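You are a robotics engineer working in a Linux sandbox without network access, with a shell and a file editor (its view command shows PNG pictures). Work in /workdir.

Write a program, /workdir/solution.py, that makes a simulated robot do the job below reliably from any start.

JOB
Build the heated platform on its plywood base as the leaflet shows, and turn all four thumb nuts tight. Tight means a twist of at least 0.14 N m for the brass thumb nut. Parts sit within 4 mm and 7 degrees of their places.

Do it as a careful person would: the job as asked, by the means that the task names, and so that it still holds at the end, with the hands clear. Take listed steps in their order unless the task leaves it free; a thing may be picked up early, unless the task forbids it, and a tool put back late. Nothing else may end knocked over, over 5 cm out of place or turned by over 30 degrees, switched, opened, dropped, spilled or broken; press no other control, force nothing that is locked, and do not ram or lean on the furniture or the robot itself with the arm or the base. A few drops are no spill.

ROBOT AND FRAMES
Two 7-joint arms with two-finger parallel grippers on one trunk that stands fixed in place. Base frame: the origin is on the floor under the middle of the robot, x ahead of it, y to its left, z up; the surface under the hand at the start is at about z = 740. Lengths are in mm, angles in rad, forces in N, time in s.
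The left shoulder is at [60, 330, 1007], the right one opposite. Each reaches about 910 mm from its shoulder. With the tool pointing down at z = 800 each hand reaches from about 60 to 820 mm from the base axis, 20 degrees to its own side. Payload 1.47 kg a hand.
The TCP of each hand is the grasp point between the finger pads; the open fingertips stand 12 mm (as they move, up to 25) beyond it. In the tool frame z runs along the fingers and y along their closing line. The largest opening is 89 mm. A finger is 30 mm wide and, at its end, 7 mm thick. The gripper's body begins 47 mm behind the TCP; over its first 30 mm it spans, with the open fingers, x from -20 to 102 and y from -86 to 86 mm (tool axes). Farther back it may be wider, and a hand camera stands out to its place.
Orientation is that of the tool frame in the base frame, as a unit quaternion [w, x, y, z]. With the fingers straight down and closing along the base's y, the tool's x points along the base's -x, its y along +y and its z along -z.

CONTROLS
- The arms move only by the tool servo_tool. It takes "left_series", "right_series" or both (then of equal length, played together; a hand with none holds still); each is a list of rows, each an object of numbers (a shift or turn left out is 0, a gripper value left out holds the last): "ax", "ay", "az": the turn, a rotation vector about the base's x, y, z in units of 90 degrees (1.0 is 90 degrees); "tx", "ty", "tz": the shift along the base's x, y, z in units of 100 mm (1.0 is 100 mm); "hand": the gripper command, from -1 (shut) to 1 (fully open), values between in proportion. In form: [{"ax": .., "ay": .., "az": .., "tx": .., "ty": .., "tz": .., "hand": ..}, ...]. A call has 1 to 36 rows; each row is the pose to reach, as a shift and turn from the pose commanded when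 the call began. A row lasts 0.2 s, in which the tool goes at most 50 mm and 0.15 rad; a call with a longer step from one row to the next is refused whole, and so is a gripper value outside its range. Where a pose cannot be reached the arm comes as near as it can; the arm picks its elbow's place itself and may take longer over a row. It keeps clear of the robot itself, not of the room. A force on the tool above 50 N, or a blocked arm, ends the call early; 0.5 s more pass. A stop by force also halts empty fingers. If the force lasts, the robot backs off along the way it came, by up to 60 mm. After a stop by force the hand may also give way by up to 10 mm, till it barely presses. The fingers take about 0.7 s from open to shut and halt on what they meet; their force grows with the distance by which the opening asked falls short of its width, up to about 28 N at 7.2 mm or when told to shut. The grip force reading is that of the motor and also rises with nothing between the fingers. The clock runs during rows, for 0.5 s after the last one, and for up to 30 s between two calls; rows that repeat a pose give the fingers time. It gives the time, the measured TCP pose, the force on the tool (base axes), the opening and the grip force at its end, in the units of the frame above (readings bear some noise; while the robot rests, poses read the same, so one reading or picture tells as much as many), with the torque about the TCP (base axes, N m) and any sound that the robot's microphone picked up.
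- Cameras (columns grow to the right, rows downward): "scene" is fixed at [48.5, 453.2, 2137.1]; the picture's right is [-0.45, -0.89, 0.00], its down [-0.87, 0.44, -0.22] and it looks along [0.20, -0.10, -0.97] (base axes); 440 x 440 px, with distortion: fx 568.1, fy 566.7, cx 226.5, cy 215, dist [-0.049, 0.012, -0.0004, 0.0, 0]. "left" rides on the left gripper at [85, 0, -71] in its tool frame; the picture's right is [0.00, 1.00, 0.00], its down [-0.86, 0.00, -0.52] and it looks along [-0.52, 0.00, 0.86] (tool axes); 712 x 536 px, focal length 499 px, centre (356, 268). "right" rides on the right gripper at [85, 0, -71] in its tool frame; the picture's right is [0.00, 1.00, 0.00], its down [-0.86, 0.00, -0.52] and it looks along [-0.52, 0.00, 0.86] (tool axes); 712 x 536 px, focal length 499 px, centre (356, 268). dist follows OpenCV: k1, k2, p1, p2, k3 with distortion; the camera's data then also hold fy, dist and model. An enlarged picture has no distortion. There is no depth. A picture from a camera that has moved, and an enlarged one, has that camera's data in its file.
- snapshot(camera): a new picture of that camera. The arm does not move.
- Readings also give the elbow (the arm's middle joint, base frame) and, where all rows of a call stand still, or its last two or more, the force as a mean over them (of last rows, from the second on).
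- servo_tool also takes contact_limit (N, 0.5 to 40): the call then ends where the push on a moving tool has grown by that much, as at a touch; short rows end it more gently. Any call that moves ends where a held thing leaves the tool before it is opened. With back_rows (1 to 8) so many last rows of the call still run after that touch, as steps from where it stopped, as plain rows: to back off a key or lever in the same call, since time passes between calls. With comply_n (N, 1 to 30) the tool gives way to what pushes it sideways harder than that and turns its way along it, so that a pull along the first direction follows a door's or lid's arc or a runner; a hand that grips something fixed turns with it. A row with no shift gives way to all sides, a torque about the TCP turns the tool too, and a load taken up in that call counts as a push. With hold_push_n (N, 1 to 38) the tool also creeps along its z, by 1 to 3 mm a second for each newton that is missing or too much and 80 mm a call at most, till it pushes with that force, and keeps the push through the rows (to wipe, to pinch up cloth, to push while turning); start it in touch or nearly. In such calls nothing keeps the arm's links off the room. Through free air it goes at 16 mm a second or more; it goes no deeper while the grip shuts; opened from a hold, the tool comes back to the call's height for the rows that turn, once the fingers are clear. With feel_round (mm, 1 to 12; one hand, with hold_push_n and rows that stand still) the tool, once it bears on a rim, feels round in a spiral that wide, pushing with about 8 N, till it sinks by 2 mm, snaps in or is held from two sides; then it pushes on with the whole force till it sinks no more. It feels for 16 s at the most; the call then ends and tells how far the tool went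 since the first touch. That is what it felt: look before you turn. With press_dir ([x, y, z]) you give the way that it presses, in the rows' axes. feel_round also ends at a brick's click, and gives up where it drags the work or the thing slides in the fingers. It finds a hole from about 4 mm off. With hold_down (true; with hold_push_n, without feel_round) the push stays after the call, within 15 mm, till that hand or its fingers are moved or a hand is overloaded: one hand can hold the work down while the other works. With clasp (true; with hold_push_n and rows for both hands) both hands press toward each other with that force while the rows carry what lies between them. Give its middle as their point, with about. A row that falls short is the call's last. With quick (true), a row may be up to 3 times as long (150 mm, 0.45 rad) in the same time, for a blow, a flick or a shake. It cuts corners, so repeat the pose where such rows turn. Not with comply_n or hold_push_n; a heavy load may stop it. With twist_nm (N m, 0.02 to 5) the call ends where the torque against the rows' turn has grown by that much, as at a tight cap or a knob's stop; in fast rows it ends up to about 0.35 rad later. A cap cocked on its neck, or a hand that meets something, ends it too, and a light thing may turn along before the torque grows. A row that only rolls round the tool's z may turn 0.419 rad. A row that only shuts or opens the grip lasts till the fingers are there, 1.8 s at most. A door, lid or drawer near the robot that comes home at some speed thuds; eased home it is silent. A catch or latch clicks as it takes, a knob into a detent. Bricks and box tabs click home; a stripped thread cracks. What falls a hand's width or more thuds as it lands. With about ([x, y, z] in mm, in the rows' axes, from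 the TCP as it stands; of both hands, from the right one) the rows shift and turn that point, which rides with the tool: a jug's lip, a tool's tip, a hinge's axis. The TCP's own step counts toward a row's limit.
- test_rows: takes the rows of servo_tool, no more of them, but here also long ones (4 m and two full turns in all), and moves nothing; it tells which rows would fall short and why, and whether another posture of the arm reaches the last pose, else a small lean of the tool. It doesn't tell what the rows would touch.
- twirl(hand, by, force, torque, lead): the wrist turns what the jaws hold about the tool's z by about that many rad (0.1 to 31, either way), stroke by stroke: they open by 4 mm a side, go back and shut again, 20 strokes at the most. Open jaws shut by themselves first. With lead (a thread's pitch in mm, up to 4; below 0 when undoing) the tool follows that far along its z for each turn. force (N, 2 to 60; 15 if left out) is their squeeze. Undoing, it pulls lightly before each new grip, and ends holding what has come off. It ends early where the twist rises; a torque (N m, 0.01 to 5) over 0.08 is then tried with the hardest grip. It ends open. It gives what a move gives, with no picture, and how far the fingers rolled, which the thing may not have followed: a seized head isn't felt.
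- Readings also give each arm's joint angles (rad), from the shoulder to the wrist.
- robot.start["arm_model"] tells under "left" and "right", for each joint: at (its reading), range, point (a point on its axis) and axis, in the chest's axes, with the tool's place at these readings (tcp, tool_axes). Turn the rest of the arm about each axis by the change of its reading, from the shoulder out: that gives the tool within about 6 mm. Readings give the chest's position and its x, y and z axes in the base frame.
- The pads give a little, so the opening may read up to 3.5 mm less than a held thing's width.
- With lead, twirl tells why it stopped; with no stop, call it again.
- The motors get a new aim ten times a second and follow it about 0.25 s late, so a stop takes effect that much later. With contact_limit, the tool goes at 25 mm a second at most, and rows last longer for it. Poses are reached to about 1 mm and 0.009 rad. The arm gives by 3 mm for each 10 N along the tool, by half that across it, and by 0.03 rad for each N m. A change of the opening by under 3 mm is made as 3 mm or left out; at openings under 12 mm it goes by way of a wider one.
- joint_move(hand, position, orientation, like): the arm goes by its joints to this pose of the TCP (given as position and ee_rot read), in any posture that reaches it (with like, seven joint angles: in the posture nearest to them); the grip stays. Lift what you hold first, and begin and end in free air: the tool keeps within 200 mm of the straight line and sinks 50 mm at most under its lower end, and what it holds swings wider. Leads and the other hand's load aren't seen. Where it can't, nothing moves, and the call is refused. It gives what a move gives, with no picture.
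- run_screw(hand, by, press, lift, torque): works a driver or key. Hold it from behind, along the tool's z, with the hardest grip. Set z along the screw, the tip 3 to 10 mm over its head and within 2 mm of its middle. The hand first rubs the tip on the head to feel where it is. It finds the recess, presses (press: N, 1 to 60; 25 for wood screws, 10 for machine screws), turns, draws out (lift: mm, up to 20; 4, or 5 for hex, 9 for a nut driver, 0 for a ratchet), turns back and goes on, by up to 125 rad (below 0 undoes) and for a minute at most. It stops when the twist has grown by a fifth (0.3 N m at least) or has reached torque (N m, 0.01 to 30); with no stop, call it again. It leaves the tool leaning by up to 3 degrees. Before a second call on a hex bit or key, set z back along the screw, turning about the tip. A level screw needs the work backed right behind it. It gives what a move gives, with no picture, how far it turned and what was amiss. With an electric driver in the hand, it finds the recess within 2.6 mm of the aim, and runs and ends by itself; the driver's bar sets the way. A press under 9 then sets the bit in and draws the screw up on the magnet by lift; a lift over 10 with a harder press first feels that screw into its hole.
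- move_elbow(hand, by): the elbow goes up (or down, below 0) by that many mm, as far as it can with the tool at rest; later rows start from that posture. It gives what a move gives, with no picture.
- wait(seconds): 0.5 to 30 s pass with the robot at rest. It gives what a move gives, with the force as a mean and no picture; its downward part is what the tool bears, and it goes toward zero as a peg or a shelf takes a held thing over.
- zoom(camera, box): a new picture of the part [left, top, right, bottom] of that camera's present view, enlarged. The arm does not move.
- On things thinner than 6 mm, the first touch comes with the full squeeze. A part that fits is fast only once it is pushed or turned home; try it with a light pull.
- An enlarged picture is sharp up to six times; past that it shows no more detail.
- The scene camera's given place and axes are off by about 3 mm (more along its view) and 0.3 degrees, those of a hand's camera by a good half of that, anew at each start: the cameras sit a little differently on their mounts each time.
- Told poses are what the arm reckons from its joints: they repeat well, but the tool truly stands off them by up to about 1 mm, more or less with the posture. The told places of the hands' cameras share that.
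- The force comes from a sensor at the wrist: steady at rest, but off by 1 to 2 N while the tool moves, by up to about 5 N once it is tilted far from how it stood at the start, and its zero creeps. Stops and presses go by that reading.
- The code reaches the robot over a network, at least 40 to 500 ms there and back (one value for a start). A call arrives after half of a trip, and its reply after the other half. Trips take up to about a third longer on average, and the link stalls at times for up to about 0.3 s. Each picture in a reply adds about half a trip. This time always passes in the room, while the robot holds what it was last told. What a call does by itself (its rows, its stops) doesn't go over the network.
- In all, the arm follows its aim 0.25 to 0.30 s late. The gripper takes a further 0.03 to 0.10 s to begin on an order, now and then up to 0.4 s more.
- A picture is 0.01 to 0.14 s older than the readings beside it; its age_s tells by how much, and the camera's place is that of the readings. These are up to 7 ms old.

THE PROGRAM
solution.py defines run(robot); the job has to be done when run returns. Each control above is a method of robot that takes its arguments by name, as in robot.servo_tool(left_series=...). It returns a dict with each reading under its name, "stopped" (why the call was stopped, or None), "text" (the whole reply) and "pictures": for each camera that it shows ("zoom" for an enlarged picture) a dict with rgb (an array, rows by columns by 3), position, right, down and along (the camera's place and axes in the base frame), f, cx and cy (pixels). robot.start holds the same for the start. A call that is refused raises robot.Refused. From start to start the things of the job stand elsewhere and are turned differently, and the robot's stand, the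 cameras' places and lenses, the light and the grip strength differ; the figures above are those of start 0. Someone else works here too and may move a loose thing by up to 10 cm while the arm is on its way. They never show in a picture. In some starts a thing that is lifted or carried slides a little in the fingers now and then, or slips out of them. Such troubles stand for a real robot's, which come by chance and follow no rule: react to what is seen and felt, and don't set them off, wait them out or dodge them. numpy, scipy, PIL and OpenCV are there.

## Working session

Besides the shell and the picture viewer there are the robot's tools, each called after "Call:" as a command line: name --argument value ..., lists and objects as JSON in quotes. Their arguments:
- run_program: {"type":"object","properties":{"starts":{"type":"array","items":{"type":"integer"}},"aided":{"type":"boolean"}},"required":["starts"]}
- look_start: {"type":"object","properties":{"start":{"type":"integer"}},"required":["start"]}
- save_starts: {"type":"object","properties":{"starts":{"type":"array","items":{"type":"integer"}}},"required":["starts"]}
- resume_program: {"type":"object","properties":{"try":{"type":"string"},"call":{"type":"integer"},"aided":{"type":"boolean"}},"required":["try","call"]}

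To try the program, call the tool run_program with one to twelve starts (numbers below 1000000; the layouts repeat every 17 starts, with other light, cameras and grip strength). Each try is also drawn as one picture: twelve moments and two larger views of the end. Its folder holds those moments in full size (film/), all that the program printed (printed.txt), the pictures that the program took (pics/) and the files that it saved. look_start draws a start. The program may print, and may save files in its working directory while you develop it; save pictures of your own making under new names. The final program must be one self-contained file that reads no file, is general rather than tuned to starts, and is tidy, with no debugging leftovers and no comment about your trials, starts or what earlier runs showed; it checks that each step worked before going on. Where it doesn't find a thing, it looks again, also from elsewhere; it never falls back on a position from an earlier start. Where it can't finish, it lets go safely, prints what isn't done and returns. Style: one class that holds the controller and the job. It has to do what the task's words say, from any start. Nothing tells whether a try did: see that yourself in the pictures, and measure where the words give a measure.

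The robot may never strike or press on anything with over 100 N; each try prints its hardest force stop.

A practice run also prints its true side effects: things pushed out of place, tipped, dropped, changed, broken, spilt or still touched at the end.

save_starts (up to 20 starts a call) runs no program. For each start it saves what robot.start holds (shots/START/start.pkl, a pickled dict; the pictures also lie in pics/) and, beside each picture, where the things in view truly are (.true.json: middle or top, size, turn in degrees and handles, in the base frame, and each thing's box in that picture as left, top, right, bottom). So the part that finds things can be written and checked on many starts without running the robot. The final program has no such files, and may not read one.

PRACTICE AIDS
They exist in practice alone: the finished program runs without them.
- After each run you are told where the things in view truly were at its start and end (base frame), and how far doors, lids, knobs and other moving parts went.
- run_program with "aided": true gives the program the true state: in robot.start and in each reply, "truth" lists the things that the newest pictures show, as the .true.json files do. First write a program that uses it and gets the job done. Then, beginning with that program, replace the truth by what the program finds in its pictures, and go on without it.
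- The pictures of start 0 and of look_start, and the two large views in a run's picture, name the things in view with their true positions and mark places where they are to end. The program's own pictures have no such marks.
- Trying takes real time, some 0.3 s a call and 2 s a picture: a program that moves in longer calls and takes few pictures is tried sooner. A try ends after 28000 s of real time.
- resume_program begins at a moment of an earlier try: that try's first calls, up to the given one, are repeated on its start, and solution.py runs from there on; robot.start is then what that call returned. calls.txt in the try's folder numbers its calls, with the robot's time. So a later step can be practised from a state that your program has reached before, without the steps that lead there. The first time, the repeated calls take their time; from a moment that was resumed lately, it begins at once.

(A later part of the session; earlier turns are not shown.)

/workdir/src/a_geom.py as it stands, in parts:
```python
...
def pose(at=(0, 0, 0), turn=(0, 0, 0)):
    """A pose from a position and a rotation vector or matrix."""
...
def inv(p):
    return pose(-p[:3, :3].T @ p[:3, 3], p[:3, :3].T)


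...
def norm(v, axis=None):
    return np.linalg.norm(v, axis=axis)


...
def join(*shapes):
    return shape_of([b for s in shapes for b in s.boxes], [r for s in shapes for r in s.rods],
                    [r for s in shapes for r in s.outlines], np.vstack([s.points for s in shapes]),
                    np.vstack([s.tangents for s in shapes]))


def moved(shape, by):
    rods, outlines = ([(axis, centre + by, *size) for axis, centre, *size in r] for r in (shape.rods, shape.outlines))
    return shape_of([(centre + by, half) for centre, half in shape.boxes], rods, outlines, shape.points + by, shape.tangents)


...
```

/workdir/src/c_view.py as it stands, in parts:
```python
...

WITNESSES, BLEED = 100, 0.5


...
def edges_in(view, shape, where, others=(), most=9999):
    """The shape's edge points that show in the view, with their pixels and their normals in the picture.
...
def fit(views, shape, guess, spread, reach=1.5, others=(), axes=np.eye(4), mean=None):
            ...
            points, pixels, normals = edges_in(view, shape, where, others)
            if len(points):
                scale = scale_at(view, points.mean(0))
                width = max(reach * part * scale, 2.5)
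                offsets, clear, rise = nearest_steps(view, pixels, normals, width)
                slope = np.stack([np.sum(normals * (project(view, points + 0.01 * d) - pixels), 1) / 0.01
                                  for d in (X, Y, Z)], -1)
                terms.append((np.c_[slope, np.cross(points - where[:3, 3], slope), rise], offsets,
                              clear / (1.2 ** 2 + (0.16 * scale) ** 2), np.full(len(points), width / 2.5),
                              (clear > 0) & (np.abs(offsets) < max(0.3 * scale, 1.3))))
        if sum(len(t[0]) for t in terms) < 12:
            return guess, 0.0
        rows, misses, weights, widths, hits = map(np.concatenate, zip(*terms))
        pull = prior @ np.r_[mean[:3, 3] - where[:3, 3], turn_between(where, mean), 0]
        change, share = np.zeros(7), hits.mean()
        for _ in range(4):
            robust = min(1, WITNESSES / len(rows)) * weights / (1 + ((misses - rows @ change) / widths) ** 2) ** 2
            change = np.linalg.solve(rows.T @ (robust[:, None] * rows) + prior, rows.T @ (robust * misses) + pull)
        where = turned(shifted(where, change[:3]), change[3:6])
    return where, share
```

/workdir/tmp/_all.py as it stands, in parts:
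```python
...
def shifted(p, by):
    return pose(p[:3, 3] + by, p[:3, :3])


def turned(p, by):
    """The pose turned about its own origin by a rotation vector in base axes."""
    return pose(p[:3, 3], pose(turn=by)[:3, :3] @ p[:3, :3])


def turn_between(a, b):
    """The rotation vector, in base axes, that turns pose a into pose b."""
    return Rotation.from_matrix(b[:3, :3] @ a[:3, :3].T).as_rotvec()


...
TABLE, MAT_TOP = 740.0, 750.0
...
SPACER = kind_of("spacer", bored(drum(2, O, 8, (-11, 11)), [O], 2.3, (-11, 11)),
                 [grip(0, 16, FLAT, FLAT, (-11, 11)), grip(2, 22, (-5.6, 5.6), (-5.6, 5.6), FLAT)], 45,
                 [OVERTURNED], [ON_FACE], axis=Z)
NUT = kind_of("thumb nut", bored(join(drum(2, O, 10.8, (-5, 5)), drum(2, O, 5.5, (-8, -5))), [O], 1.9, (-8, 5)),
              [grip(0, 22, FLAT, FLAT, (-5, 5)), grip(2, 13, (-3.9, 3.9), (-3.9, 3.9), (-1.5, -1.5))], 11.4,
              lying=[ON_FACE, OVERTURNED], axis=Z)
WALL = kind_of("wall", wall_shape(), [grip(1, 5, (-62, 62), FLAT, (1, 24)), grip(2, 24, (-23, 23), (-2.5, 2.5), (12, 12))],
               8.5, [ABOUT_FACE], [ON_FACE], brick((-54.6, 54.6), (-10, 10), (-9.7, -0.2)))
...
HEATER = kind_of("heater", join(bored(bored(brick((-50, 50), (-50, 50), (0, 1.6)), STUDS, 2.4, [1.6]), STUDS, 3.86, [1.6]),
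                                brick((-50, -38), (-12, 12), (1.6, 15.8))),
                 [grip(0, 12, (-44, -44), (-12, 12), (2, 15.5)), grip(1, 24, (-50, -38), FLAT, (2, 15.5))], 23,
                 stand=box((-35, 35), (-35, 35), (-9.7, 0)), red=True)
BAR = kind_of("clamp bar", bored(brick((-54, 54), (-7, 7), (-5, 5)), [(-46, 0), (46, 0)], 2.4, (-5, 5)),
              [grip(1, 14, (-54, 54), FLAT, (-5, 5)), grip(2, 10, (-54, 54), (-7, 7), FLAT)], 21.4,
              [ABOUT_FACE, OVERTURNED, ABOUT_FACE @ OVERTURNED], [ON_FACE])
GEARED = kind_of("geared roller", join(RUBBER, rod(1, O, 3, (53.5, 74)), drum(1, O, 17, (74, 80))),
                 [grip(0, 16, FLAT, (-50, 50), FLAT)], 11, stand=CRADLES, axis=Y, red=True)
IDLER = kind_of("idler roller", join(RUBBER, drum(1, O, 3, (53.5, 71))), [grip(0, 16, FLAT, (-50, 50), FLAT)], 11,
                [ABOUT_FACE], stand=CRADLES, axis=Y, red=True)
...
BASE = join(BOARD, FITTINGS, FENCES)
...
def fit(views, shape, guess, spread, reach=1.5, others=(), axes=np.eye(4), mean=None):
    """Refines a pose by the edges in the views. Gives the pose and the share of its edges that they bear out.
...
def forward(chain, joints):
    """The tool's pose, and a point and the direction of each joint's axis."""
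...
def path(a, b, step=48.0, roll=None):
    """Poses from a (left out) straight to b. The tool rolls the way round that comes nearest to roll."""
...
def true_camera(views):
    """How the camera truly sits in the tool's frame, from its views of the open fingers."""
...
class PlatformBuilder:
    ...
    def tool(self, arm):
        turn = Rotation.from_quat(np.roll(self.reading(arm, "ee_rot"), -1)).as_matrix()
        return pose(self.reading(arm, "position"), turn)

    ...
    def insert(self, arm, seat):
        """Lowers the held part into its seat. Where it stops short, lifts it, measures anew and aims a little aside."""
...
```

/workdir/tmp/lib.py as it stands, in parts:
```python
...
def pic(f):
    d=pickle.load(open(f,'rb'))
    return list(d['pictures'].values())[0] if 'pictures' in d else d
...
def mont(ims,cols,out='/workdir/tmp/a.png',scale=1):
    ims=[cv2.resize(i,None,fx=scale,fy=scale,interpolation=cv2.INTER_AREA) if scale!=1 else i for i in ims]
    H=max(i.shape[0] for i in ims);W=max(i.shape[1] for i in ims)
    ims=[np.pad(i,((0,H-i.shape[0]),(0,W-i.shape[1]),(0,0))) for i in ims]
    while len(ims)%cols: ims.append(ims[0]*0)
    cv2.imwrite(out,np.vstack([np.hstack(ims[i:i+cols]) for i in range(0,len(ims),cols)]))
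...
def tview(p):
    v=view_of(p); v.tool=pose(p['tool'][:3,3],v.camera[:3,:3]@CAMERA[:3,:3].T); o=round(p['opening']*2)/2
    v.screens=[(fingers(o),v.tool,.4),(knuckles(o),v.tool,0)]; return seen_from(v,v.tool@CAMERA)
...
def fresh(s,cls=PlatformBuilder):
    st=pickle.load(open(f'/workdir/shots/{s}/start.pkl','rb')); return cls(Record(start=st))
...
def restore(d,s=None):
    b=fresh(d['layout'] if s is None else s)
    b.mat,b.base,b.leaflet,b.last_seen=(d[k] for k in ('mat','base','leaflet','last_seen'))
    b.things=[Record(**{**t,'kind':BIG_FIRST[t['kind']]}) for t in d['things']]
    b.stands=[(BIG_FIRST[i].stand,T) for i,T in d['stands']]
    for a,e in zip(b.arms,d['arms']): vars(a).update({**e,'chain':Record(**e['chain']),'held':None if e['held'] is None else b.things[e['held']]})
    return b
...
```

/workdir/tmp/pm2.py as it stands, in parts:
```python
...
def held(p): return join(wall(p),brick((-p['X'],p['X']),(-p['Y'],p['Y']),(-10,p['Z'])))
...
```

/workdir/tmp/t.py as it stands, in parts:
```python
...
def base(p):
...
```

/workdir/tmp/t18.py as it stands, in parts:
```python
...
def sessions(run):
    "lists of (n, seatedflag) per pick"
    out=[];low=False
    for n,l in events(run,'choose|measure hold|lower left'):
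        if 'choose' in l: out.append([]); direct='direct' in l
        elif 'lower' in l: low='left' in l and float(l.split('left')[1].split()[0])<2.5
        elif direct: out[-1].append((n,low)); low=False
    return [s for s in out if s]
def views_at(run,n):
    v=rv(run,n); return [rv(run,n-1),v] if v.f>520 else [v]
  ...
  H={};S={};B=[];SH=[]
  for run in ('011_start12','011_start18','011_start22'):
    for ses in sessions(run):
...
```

```bash
cd /workdir; cat > tmp/t19.py <<'E'
import sys,re; sys.path.insert(0,'tmp')
from t18 import *
np.set_printoptions(precision=2)
ims=[]
for run in ('011_start12','011_start18','011_start22'):
    for ses in sessions(run):
        if run=='011_start18' and ses[0][0]>398: continue
        g=None
        for n,low in ses[:3]:
            vs=views_at(run,n); b=restore(vs[0].state,0); arm=[a for a in b.arms if a.held][0]; kind=arm.held.kind; tool=vs[0].tool
            if kind not in (BAR,NUT,GEARED,IDLER,HEATER): break
            g=arm.hold if g is None else g
            w,sh=fit(vs,kind.shape,tool@arm.hold,(.5,0.3,.5,0.006,0.02,0.006),axes=tool,mean=tool@g)
            w2,sh2=fit(vs,kind.shape,tool@arm.hold,(3,0.3,3,0.006,0.1,0.006),axes=tool)
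            level=pose((*b.base[:2,3],MAT_TOP+9),Z*np.arctan2(b.base[1,0],b.base[0,0]))
            seated=[t for t in b.things if t.seat is not None]
            shape=join(BASE,*(moved(t.kind.shape,t.seat[:3,3]) for t in seated)); others=[(kind.shape,w,0.7)]
            t0=time.time(); base,sb=fit(vs,shape,b.base,(2,2,1,0.004,0.004,0.01),3,others,mean=level); t0=time.time()-t0
            if kind is BAR or sb<0.6: print(run,n,kind.name,int(low),'near',(inv(tool)@w-g)[:3,3],round(sh,2),'far',(inv(tool)@w2-g)[:3,3],round(sh2,2),'in base',(inv(base)@w)[:3,3],'z',round(base[2,3],1),round(sb,2),f'{t0:.1f}s')
            if sb<0.58 and len(ims)<4:
                v=vs[0]; im=v.rgb[...,::-1].copy()
                for p in edges_in(v,shape,base,others)[1]: cv2.circle(im,(int(p[0]*8),int(p[1]*8)),6,(0,255,0),-1,cv2.LINE_AA,3)
                ims.append(im)
mont(ims,2)
E
OMP_NUM_THREADS=1 python3 tmp/t19.py
```

```text
011_start12 272 clamp bar 0 near [ 0.19 -0.01  0.06] 0.87 far [ 0.27 -0.01 -0.06] 0.87 in base [ 0.39 44.24 63.68] z 759.2 0.72 1.0s
011_start12 275 clamp bar 1 near [ 0.18 -0.08  0.07] 0.87 far [ 0.29 -0.07 -0.1 ] 0.86 in base [ 1.55 45.37 29.13] z 759.2 0.78 0.9s
011_start12 285 clamp bar 0 near [ 0.27 -0.13  0.08] 0.87 far [ 0.43 -0.13 -0.14] 0.87 in base [ 0.47 45.4  63.36] z 759.8 0.73 0.9s
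011_start12 288 clamp bar 1 near [ 0.31 -0.13  0.15] 0.81 far [ 0.53 -0.12 -0.16] 0.82 in base [ 0.24 46.42 29.47] z 759.3 0.77 0.9s
011_start12 298 clamp bar 0 near [ 0.09 -0.05 -0.13] 0.89 far [ 0.34 -0.04 -0.51] 0.85 in base [ -0.5  -47.01  63.8 ] z 759.1 0.73 1.0s
011_start12 301 clamp bar 1 near [ 0.01 -0.06 -0.02] 0.9 far [ 0.21 -0.05 -0.33] 0.88 in base [ -1.44 -45.81  28.57] z 759.4 0.74 1.0s
011_start18 245 clamp bar 0 near [ 0.06  0.03 -0.27] 0.75 far [ 1.8  -0.11 -2.49] 1.0 in base [ 0.79 44.45 63.89] z 759.1 0.89 0.9s
011_start18 248 clamp bar 1 near [ 0.02 -0.17 -0.23] 0.67 far [ 2.03 -0.04 -2.92] 0.92 in base [-0.56 46.1  27.96] z 759.1 0.94 0.9s
011_start18 250 clamp bar 0 near [-0.02  0.12 -0.26] 0.74 far [ 1.98 -0.08 -3.19] 1.0 in base [-0.25 45.24 56.47] z 759.0 0.75 0.9s
011_start18 286 clamp bar 0 near [ 0.12  0.03 -0.26] 0.89 far [ 0.67  0.04 -1.07] 0.87 in base [-0.48 45.5  63.68] z 759.2 0.71 0.9s
011_start18 289 clamp bar 1 near [-0.02 -0.08 -0.06] 0.83 far [ 0.54  0.03 -0.89] 0.82 in base [-0.48 45.81 28.96] z 759.2 0.68 0.9s
011_start18 299 clamp bar 0 near [ 0.41 -0.1   0.03] 0.87 far [ 0.81 -0.11 -0.52] 0.85 in base [-0.55 46.01 64.1 ] z 759.5 0.7 1.0s
011_start18 302 clamp bar 1 near [ 0.44 -0.1   0.12] 0.79 far [ 1.21 -0.14 -0.98] 0.8 in base [-0.22 46.12 30.2 ] z 759.3 0.67 0.9s
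011_start18 304 clamp bar 0 near [ 0.41 -0.07  0.03] 0.84 far [ 1.04 -0.11 -0.81] 0.83 in base [ 0.69 46.34 57.05] z 759.5 0.6 0.9s
011_start18 337 clamp bar 0 near [0.76 0.05 0.26] 0.88 far [ 1.14  0.06 -0.23] 0.86 in base [-0.63 45.82 63.41] z 759.6 0.8 1.0s
011_start18 340 clamp bar 1 near [0.68 0.03 0.37] 0.81 far [ 1.18  0.04 -0.27] 0.79 in base [-0.62 46.29 29.94] z 759.5 0.66 0.9s
011_start18 350 clamp bar 0 near [-0.6  -0.01 -0.39] 0.86 far [-0.61 -0.01 -0.4 ] 0.87 in base [ -0.22 -46.51  63.4 ] z 759.6 0.69 1.0s
011_start18 353 clamp bar 1 near [-0.58  0.05 -0.34] 0.87 far [-0.72  0.06 -0.19] 0.84 in base [ -0.08 -45.72  29.45] z 759.6 0.81 1.0s
011_start18 382 thumb nut 0 near [-0.64 -0.04 -0.71] 0.84 far [-0.18 -0.04 -1.3 ] 0.94 in base [44.57 47.74 67.68] z 759.3 0.58 3.5s
011_start18 387 thumb nut 0 near [-0.68 -0.03 -0.7 ] 0.85 far [-0.39 -0.04 -1.07] 0.87 in base [45.23 46.34 61.56] z 759.3 0.56 3.6s
011_start18 391 thumb nut 1 near [-0.55 -0.03 -0.71] 0.84 far [-0.01 -0.04 -1.35] 0.9 in base [46.33 46.15 45.38] z 759.1 0.51 2.9s
011_start22 211 clamp bar 0 near [-0.55 -0.1  -0.57] 0.59 far [-1.12  0.01 -1.54] 0.94 in base [ 0.14 44.96 63.96] z 759.5 0.89 1.1s
011_start22 214 clamp bar 1 near [-1.38  0.03 -1.01] 0.92 far [-1.05  0.01 -1.63] 0.89 in base [ 0.57 45.93 29.23] z 759.6 0.88 1.3s
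011_start22 224 clamp bar 0 near [0.2  0.1  0.23] 0.91 far [0.13 0.1  0.35] 0.91 in base [ 0.85 46.32 63.51] z 759.6 0.88 1.4s
011_start22 227 clamp bar 1 near [0.23 0.09 0.22] 0.82 far [0.15 0.09 0.37] 0.83 in base [ 0.32 46.2  30.11] z 759.8 0.85 1.5s
011_start22 237 clamp bar 0 near [-0.17  0.01 -0.31] 0.91 far [ 0.27 -0.   -1.  ] 0.89 in base [ -0.   -46.33  63.51] z 759.7 0.8 1.1s
011_start22 240 clamp bar 1 near [-0.19  0.04 -0.16] 0.79 far [ 0.66 -0.02 -1.46] 0.76 in base [  1.39 -46.13  28.01] z 759.9 0.81 1.5s
```

View /workdir/tmp/a.png

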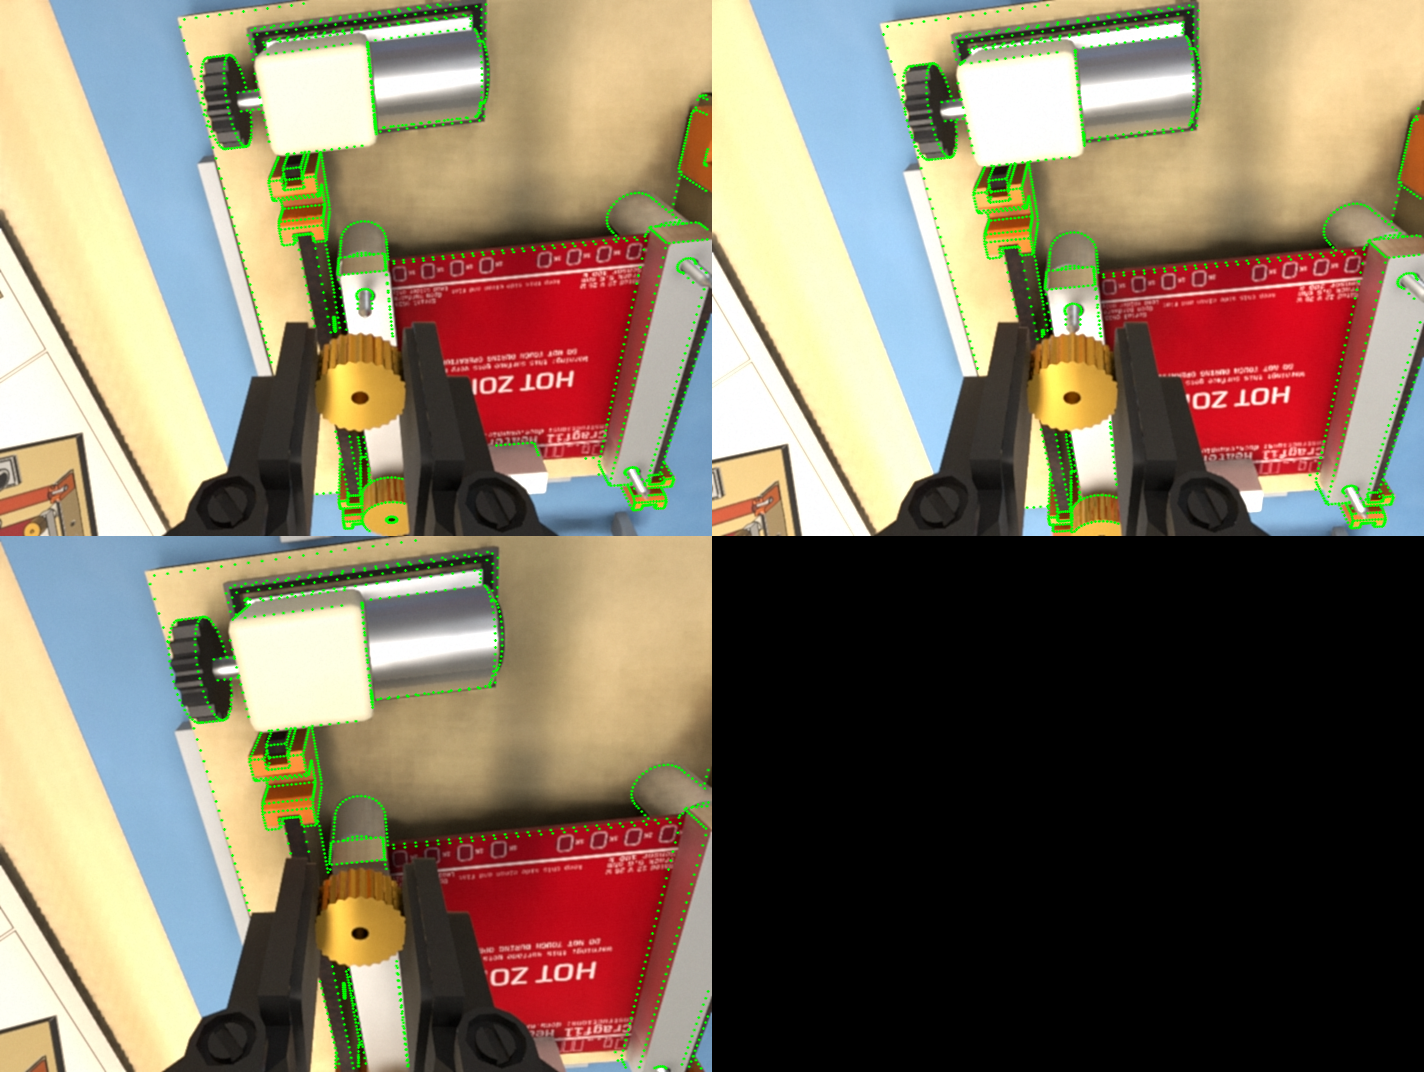

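```bash
cd /workdir; python3 - <<'E'
def sub(f,a,b,c=1):
    s=open(f).read(); assert s.count(a)>=1,(f,a); open(f,'w').write(s.replace(a,b) if c==0 else s.replace(a,b,c))
sub('src/c_view.py','''np.full(len(points), width / 2.5),
                              (clear > 0) & (np.abs(offsets) < max(0.3 * scale, 1.3))))''','''np.full(len(points), width / 2.5),
                              (clear > 0) * max(0.3 * scale, 1.3)))''')
sub('src/c_view.py','rows, misses, weights, widths, hits =','rows, misses, weights, widths, slack =')
sub('src/c_view.py','change, share = np.zeros(7), hits.mean()','change = np.zeros(7)')
sub('src/c_view.py','''        where = turned(shifted(where, change[:3]), change[3:6])
''','''        where, share = turned(shifted(where, change[:3]), change[3:6]), np.mean(np.abs(misses - rows @ change) < slack)
    LAST[:] = change
''')
sub('src/c_view.py','WITNESSES, BLEED = 100, 0.5','WITNESSES, BLEED = 100, 0.5\nLAST = np.zeros(7)')
E
cat > tmp/t20.py <<'E'
import sys,re; sys.path.insert(0,'tmp')
from t18 import *
import _all
_all.BLEED=1.5; _all.WITNESSES=300
np.set_printoptions(precision=2)
for run in ('011_start12','011_start18','011_start22','011_start31'):
    R={}
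    for ses in sessions(run):
        if run=='011_start18' and ses[0][0]>398: continue
        n=ses[0][0]
        vs=views_at(run,n); b=restore(vs[0].state,0); arm=[a for a in b.arms if a.held][0]; kind=arm.held.kind; tool=vs[0].tool
        w,sh=fit(vs[:1],kind.shape,tool@arm.hold,(.5,0.3,.5,0.006,0.02,0.006),axes=tool); R.setdefault(kind.name,[]).append(LAST[6])
        if kind in (SPACER,WALL):
            fit(vs[:1],BASE,b.base,(2,2,1,0.004,0.004,0.01),3,[(t.kind.shape,t.pose,0.7) for t in b.things if t.seat is not None]+[(kind.shape,w,0.7)]); R.setdefault('base',[]).append(LAST[6])
    print(run,{k[:6]:np.round(np.mean(v),2).item() for k,v in R.items()})
for s in range(0,17,2):
    d=glob.glob(f'/workdir/runs/00[89]_start{s}')[0]; o=[]
    for ks in ((0,),(1,2,3)):
        own=[tview(pic(f'{d}/sv{k}.pkl')) for k in ks]
        _all.BLEED=0.001; _all.WITNESSES=9999; C0=true_camera(own); _all.BLEED=0.5; _all.WITNESSES=100; C=true_camera(own); o+=[round(LAST[6],2),(inv(C0)@C)[:3,3],np.degrees(turn_between(C0,C))]
    print(s,*o)
E
OMP_NUM_THREADS=1 python3 tmp/t20.py
```

```text
011_start12 {'spacer': -0.11, 'base': -0.27, 'wall': -0.17, 'bearin': -0.36, 'motor': 0.0, 'heater': 0.09, 'clamp ': -0.14, 'thumb ': 0.01, 'geared': -0.47, 'idler ': -0.63}
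011_start18 {'spacer': -0.07, 'base': -0.57, 'wall': -0.26, 'bearin': -0.62, 'motor': -0.67, 'heater': -0.19, 'clamp ': -0.5, 'thumb ': -0.07}
011_start22 {'spacer': 0.05, 'base': -0.2, 'wall': -0.06, 'bearin': -0.27, 'motor': -0.54, 'heater': 0.11, 'clamp ': -0.07, 'thumb ': 0.26, 'geared': -0.47, 'idler ': -0.72}
011_start31 {'spacer': 0.11, 'base': -0.24}
0 -0.03 [-0.01  0.   -0.01] [-0.01 -0.   -0.  ] -0.31 [-0.04  0.09 -0.09] [-0.01  0.   -0.01]
2 -0.09 [-0.01  0.03 -0.03] [-0.01  0.    0.  ] 0.06 [ 0.08 -0.05  0.03] [ 0.04 -0.02  0.01]
4 -0.12 [-0.02  0.03 -0.03] [-0.01  0.   -0.01] -0.47 [-0.07  0.11 -0.11] [-0.03  0.01 -0.  ]
6 -0.13 [-0.01  0.06 -0.03] [-0.    0.01 -0.  ] -0.17 [-0.06  0.05 -0.04] [-0.03  0.   -0.01]
8 -0.06 [-0.    0.02 -0.01] [-0.  0. -0.] -0.12 [ 0.01  0.01 -0.02] [-0.   -0.01  0.01]
10 -0.15 [-0.    0.05 -0.03] [-0.    0.01 -0.  ] -0.39 [ 0.11  0.23 -0.11] [0.03 0.08 0.04]
12 -0.18 [-0.03  0.05 -0.05] [-0.01  0.   -0.  ] -0.14 [-0.04  0.01 -0.02] [-0.02 -0.01 -0.  ]
14 -0.0 [ 0.  0. -0.] [0. 0. 0.] -0.11 [-0.02 -0.   -0.01] [ 0.   -0.02 -0.01]
16 -0.17 [-0.03  0.06 -0.04] [-0.01  0.01 -0.01] -0.06 [ 0.07  0.03 -0.02] [0.01 0.01 0.03]
```

```bash
cd /workdir; W=250 ./lg 011_start31 55 100 a | head -40; tail -15 runs/011_start31/calls.txt | cut -c1-300
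```

```text
[55 119s] fits True d[-0.06 -0. 0.14] r[-0.02 -0.09 0.]
[55 119s] seated True [0.98] tr[-0.63 0.75 -0.1] yaw 62.0 tilt 0
[55 119s] INSTALL spacer [-46. -46. 11.] True 24s real 237
[55 119s] choose spacer [451.44 742.58 748.04] RELAY left cost 11.0 w 16 open [26.0, 22.0] tool [0. -21.45 15.85] r[-90.73 -90.73 -52.38] tilts [30, 60] 9.8cpu
[56 132s] l 11r [-65.58 379.17 -24.16] h-0.41 13.1s -> [462.7 772.8 849.] F [-0.8 -1.5 1.4] o 26.0 0.3 
[56 132s] TROUBLE spacer the left hand did not get there
[56 132s] choose spacer [451.44 742.58 748.04] RELAY left cost 10.9 w 16 open [26.0, 22.0] tool [0. -21.45 15.85] r[-90.73 -90.73 -52.38] tilts [30, 60] 9.4cpu
[57 142s] l 3r [-0.74 4.07 -44.88] h-0.41 10.5s -> [461.2 772.8 847.7] F [-0.8 -1.1 1.] o 26.0 0.1 
[57 142s] TROUBLE spacer the left hand did not get there
[57 142s] choose spacer [451.44 742.58 748.04] RELAY left cost 10.9 w 16 open [26.0, 22.0] tool [0. -21.45 15.85] r[-90.73 -90.73 -52.38] tilts [30, 60] 9.5cpu
[58 153s] l 3r [0.76 4.07 -43.58] h-0.41 10.5s -> [461. 772.7 847.4] F [-1.2 -1.3 1.6] o 26.0 0.1 
[58 153s] TROUBLE spacer the left hand did not get there
[58 153s] choose spacer [451.44 742.58 748.04] RELAY left cost 10.9 w 16 open [26.0, 22.0] tool [0. -21.45 15.85] r[-90.73 -90.73 -52.38] tilts [30, 60] 9.5cpu
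[59 163s] l 3r [0.96 4.17 -43.28] h-0.41 10.5s -> [460.6 772.4 847.] F [-0.8 -1.5 1.7] o 26.0 0.1 
[59 163s] TROUBLE spacer the left hand did not get there
[59 163s] choose spacer [451.44 742.58 748.04] RELAY left cost 10.9 w 16 open [26.0, 22.0] tool [0. -21.45 15.85] r[-90.73 -90.73 -52.38] tilts [30, 60] 7.2cpu
[60 172s] l 3r [1.36 4.47 -42.88] h-0.41 8.4s -> [459.6 773.1 847.9] F [-1.1 -1.2 1.4] o 26.0 0.0 
[60 172s] TROUBLE spacer the left hand did not get there
[60 172s] choose spacer [451.44 742.58 748.04] RELAY left cost 10.9 w 16 open [26.0, 22.0] tool [0. -21.45 15.85] r[-90.73 -90.73 -52.38] tilts [30, 60] 8.2cpu
[61 181s] l 3r [2.36 3.77 -43.78] h-0.41 9.3s -> [459.6 773.1 848.1] F [-0.9 -1.3 1.4] o 26.0 0.0 
[61 181s] TROUBLE spacer the left hand did not get there
[61 181s] INSTALL spacer [46. -46. 11.] False 62s real 350
[62 184s] l 9r [-199.6 -193.1 151.9] 3.1s -> [260.3 579.8 999.5] F [-0.3 -0.4 0.3] o 26.0 0.1 
48 108.6 s zoom
49 110.4 s servo_tool
50 115.4 s servo_tool
51 115.6 s snapshot
52 115.8 s zoom
53 117.4 s servo_tool
54 118.7 s servo_tool
55 119.0 s zoom
56 131.8 s servo_tool
57 142.3 s servo_tool
58 152.8 s servo_tool
59 163.3 s servo_tool
60 171.7 s servo_tool
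61 181.0 s servo_tool
62 184.1 s servo_tool
```

```bash
cd /workdir; cat > solution.py <<'E'
def run(robot):
    s=robot.start
    print({k:v for k,v in s.items() if k.startswith('left')})
    print(s['text'][:1500])
    print(s['arm_model']['left'] if 'arm_model' in s else None)
    rows=[dict(tz=-0.15*k,ty=0.013*k) for k in (1,2,3)]
    r=robot.test_rows(left_series=rows); print(r['text'][:900])
    r=robot.servo_tool(left_series=rows); print(r['text'][:900])
    r=robot.snapshot(camera='scene')
E
```

```text
(no output)
```

Call:
resume_program --try "011_start31" --call 56

```text
start 31: the program ran to its end; ended at 133 s after 3 calls; force stops 0; side effects: none; picture: runs/012_start31/film.png
truly, at the start (base frame, mm): platform wall middle [681.0, 602.0, 767.0], turned -90.0 degrees; clamp bar middle [432.0, 437.0, 755.0], turned 66.0 degrees; idler roller middle [558.0, 505.0, 769.0], turned -90.0 degrees; platform wall middle [681.0, 78.0, 767.0], turned -90.0 degrees; clamp bar middle [418.0, 205.0, 755.0], turned -170.0 degrees; geared roller middle [564.0, 175.0, 769.0], turned -90.0 degrees; nylon spacer middle [450.0, 744.0, 747.0], turned -18.0 degrees; bearing block middle [717.0, 532.0, 751.0], turned 98.0 degrees; nylon spacer middle [505.0, 612.0, 761.0], turned -66.0 degrees; bearing block middle [558.0, 553.0, 761.0], turned 174.0 degrees; nylon spacer middle [476.0, 540.0, 761.0], turned -166.0 degrees; bearing block middle [439.0, 630.0, 761.0], turned -16.0 degrees; nylon spacer middle [488.0, 680.0, 761.0], turned 62.0 degrees; bearing block middle [443.0, 575.0, 761.0], turned 0.0 degrees; platform heater middle [589.0, 650.0, 768.0], turned -90.0 degrees; roller motor middle [418.0, -43.0, 765.0], turned 145.0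 degrees
truly, at the end (base frame, mm): platform wall middle [681.0, 602.0, 767.0], turned -90.0 degrees; clamp bar middle [432.0, 437.0, 755.0], turned 66.0 degrees; idler roller middle [558.0, 505.0, 769.0], turned -90.0 degrees; platform wall middle [681.0, 78.0, 767.0], turned -90.0 degrees; clamp bar middle [418.0, 205.0, 755.0], turned -170.0 degrees; geared roller middle [564.0, 175.0, 769.0], turned -90.0 degrees; nylon spacer middle [450.0, 744.0, 747.0], turned -18.0 degrees; bearing block middle [717.0, 532.0, 751.0], turned 98.0 degrees; nylon spacer middle [619.0, 307.0, 771.0], turned -71.0 degrees; bearing block middle [558.0, 553.0, 761.0], turned 174.0 degrees; nylon spacer middle [619.0, 399.0, 771.0], turned 154.0 degrees; bearing block middle [439.0, 630.0, 761.0], turned -16.0 degrees; nylon spacer middle [527.0, 399.0, 771.0], turned 62.0 degrees; bearing block middle [443.0, 575.0, 761.0], turned 0.0 degrees; platform heater middle [589.0, 650.0, 768.0], turned -90.0 degrees; roller motor middle [418.0, -43.0, 765.0], turned 145.0 degrees
91, -2.618]}
time_s: 131.8
left_position: [462.3, 772.5, 849.1]
left_ee_rot: [0.15, 0.778, 0.575, -0.203]
left_force: [-0.8, -1.5, 1.4]
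left_wrist_torque: [0.27, -0.13, 0.02]
left_opening: 26.0
left_finger_force: 0.1
left_joint angles: [-0.894, 1.236, -0.084, 0.431, 0.257, 1.958, 0.368]
left_elbow: [239.9, 562.0, 1054.0]
left hand out of reach, approached as far as the arm can: row 10 (row 10: the arm is stretched; short by 5.0 mm and 0.0 rad)
right_position: [259.7, -579.8, 1000.1]
right_ee_rot: [-0.001, 0.877, -0.48, -0.001]
right_force: [0.0, 0.3, -0.6]
right_wrist_torque: [-0.03, -0.01, 0.0]
right_opening: 88.8
right_finger_force: 0.1
right_joint angles: [-0.304, -0.614, -0.482, 2.429, -0.281, 1.286, 0.375]
right_elbow: [-72.1, -313.9, 1273.0]
left joints allow a turn about the tool's z of: [3.491, -2.618]
chest position: [-0.0, -0.1, 1006.8]
chest axes: [[1.0, 0.0001, 0.0], [-0.0001, 1.0, 0.0001], [0.0, -0.0001, 1.0]]
{'at': [-0.73723, -0.39549, 0.11886, 2.05617, 0.04451, 1.47655, 2.50804], 'range': [[-3.05433, 3.05433], [-2.02458, 2.05949], [-3.05433, 3.05433], [-0.05236, 3.15905], [-3.05433, 3.05433], [-1.65806, 3.10669], [-3.05433, 3.05433]], 'point': [[60.0, 330.0, 0.0], [60.0, 330.0, 0.0], [-23.6, 254.1, 270.4], [16.2, 281.8, 290.5], [299.3, 484.6, 336.0], [299.3, 484.6, 336.0], [360.7, 529.7, 239.1]], 'axis': [[0.0, 0.0, -1.0], [-0.6723, 0.7403, 0.0], [0.2852, 0.259, -0.9228], [-0.5865, 0.8087, 0.0457], [-0.8036, -0.588, 0.0921], [-0.5904, 0.8071, 0.0014], [-0.0007, -0.0022, 1.0]], 'slides': [False, False, False, False, False, False, False], 'tcp': [360.8, 530.0, 89.3], 'tool_axes': [[-1.0, 0.002, -0.0007], [0.002, 1.0, 0.0022], [0.0007, 0.0022, -1.0]]}
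every row is in reach
time_s: 133.2
left_position: [461.9, 775.9, 802.7]
left_ee_rot: [0.151, 0.777, 0.575, -0.206]
left_force: [-1.0, -1.4, 1.5]
left_wrist_torque: [0.28, -0.15, 0.05]
left_opening: 26.0
left_finger_force: 0.1
left_joint angles: [-0.911, 1.241, -0.009, 0.552, 0.185, 1.834, 0.361]
left_elbow: [240.0, 563.0, 1052.0]
right_position: [259.7, -579.7, 1000.1]
right_ee_rot: [-0.001, 0.877, -0.48, -0.001]
right_force: [-0.2, 0.1, -0.5]
right_wrist_torque: [0.0, -0.04, 0.0]
right_opening: 88.8
right_finger_force: 0.0
right_joint angles: [-0.304, -0.614, -0.482, 2.429, -0.281, 1.285, 0.375]
right_elbow: [-72.1, -313.9, 1273.0]
left joints allow a turn about the tool's z of: [3.491, -2.793]
chest position: [-0.0, -0.0, 1006.8]
chest axes: [[1.0, 0.0, 0.0], [0.0, 1.0, 0.0], [0.0, 0.0, 1.0]]
```

```bash
cd /workdir; cat > tmp/t21.py <<'E'
import sys; sys.path.insert(0,'tmp')
from lib import *
b=fresh(14); c=b.arms[0].chain
for j4 in (0,0.2,0.3,0.43,0.5,0.55,0.62,0.7,0.8,1.0):
    j=np.array([-0.894, 1.236, -0.084, j4, 0.257, 1.958, 0.368]); T,P,A=forward(c,j)
    print(j4, round(norm(P[4]-P[0]),1), round(norm(T[:3,3]-240*T[:3,2]-P[0]),1))
E
python3 tmp/t21.py; grep -h "out of reach" -r runs/*/printed.txt runs/*/log.txt | cut -c1-250 | head
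```

```text
0 636.0 703.5
0.2 645.6 709.8
0.3 648.0 710.4
0.43 648.7 708.6
0.5 648.0 706.4
0.55 647.0 704.3
0.62 644.9 700.7
0.7 641.5 695.5
0.8 635.9 687.5
1.0 620.0 666.5
{'left_position': [462.3, 772.5, 849.1], 'left_ee_rot': [0.15, 0.778, 0.575, -0.203], 'left_force': [-0.8, -1.5, 1.4], 'left_wrist_torque': [0.27, -0.13, 0.02], 'left_opening': 26.0, 'left_finger_force': 0.1, 'left_joint angles': [-0.894, 1.236, -0.0
left hand out of reach, approached as far as the arm can: row 10 (row 10: the arm is stretched; short by 5.0 mm and 0.0 rad)
```

```bash
cd /workdir; W=170 ./lg 011_start18 400 404 a | grep -v choose; for r in 011_start12 011_start22 011_start18; do grep -E "choose|3r \[ *-?0\. +-?0\. +12\.\]| 1r .*h-1.00" runs/$r/log.txt | sed -E 's/.*choose ([a-z]+ ?[a-z]*).*/\n\1/; s/.*F \[([^]]*)\].*/F \1/' | awk 'BEGIN{ORS=" "} /^F/{printf "%s ", $4; next} NF{printf "| %s ", $0} END{printf "\n"}'; done
```

```text
[400 1005s] l 9r [1.08 1.24 -40.01] {cl7} 3.2s -> [567.6 205.9 822.6] F [0.5 0.7 0.] o 32.5 0.1 
[401 1006s] l 1r [0. 0. 0.] h-1.00 1.3s -> [568.3 206.2 822.7] F [3.2 1.3 -0.1] o 21.6 27.7 
[402 1007s] l 3r [0. 0. 12.] {cl15} 1.4s -> [566.6 206.1 832.9] F [-1.5 2. -5.3] o 21.6 28.1 
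[403 1009s] l 3r [0.93 3.43 12.34] 1.4s -> [569.2 209.3 847.5] F [0.2 0.1 -4.3] o 21.3 28.0 
| spacer  | spacer  0.2 -0.2 | spacer  0.1 0. | spacer  0.1 -0.3 | spacer  0.1 -0.2 | wall  0. -0.3 | wall  0.1 -0.1 | bearing block 0.3 -0.2 | bearing block 0.2 0. | bearing block 0.5 0.1 | bearing block 0.4 0. | motor  0.4 -0.3 | heater  0.5 -0.4 | clamp bar 0.3 -0.4 | clamp bar 0.3 -0.5 | clamp bar 0.6 -0.1 | thumb nut 0.3 -0.4 | thumb nut 0. -0.3 | thumb nut 0.4 0.1 | thumb nut 0.6 0.4 | geared roller 0.9 0. | idler roller 0.8 0.3 
| spacer  0.1 -0.1 | spacer  0.1 -0.2 | spacer  -0.1 -0.3 | spacer  0.3 -0.2 | wall  0.3 -0.1 | wall  0.3 -0.2 | bearing block 0.1 -0.1 | bearing block 0.2 0.2 | bearing block 0.9 -0.1 | bearing block 0.1 0. | motor  0.1 -0.6 | heater  0.1 -0.4 | clamp bar 0.2 -0.4 | clamp bar 0.1 -0.5 | clamp bar 0.2 -0.4 | thumb nut 1. -0.3 | thumb nut 0.7 -0.3 | thumb nut 0.2 -0.7 | thumb nut | thumb nut -0.3 -0.8 | thumb nut -0.2 -0.7 | geared roller -0.6 -1.3 | idler roller -0.5 -1.4 
| spacer  0.1 -0.1 | spacer  0. -0.2 | spacer  0.1 0. | spacer  0.1 -0.1 | wall  0.1 -0.1 | wall  0.3 -0.1 | bearing block 0.2 -0.2 | bearing block 0. -0.1 | bearing block 2.4 -0.1 | bearing block 0.2 -0.2 | bearing block 0.4 0.2 | bearing block 0. -0.1 | motor  0.1 -0.9 | heater  0.7 -0.4 | clamp bar 0. -0.4 | clamp bar 0.4 -0.4 | clamp bar 0.2 -0.6 | clamp bar 0.1 -0.5 | clamp bar 0.1 -0.6 | thumb nut 1.2 -0.5 | thumb nut 0.2 -0.3 | thumb nut -0.1 -5.3 
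```

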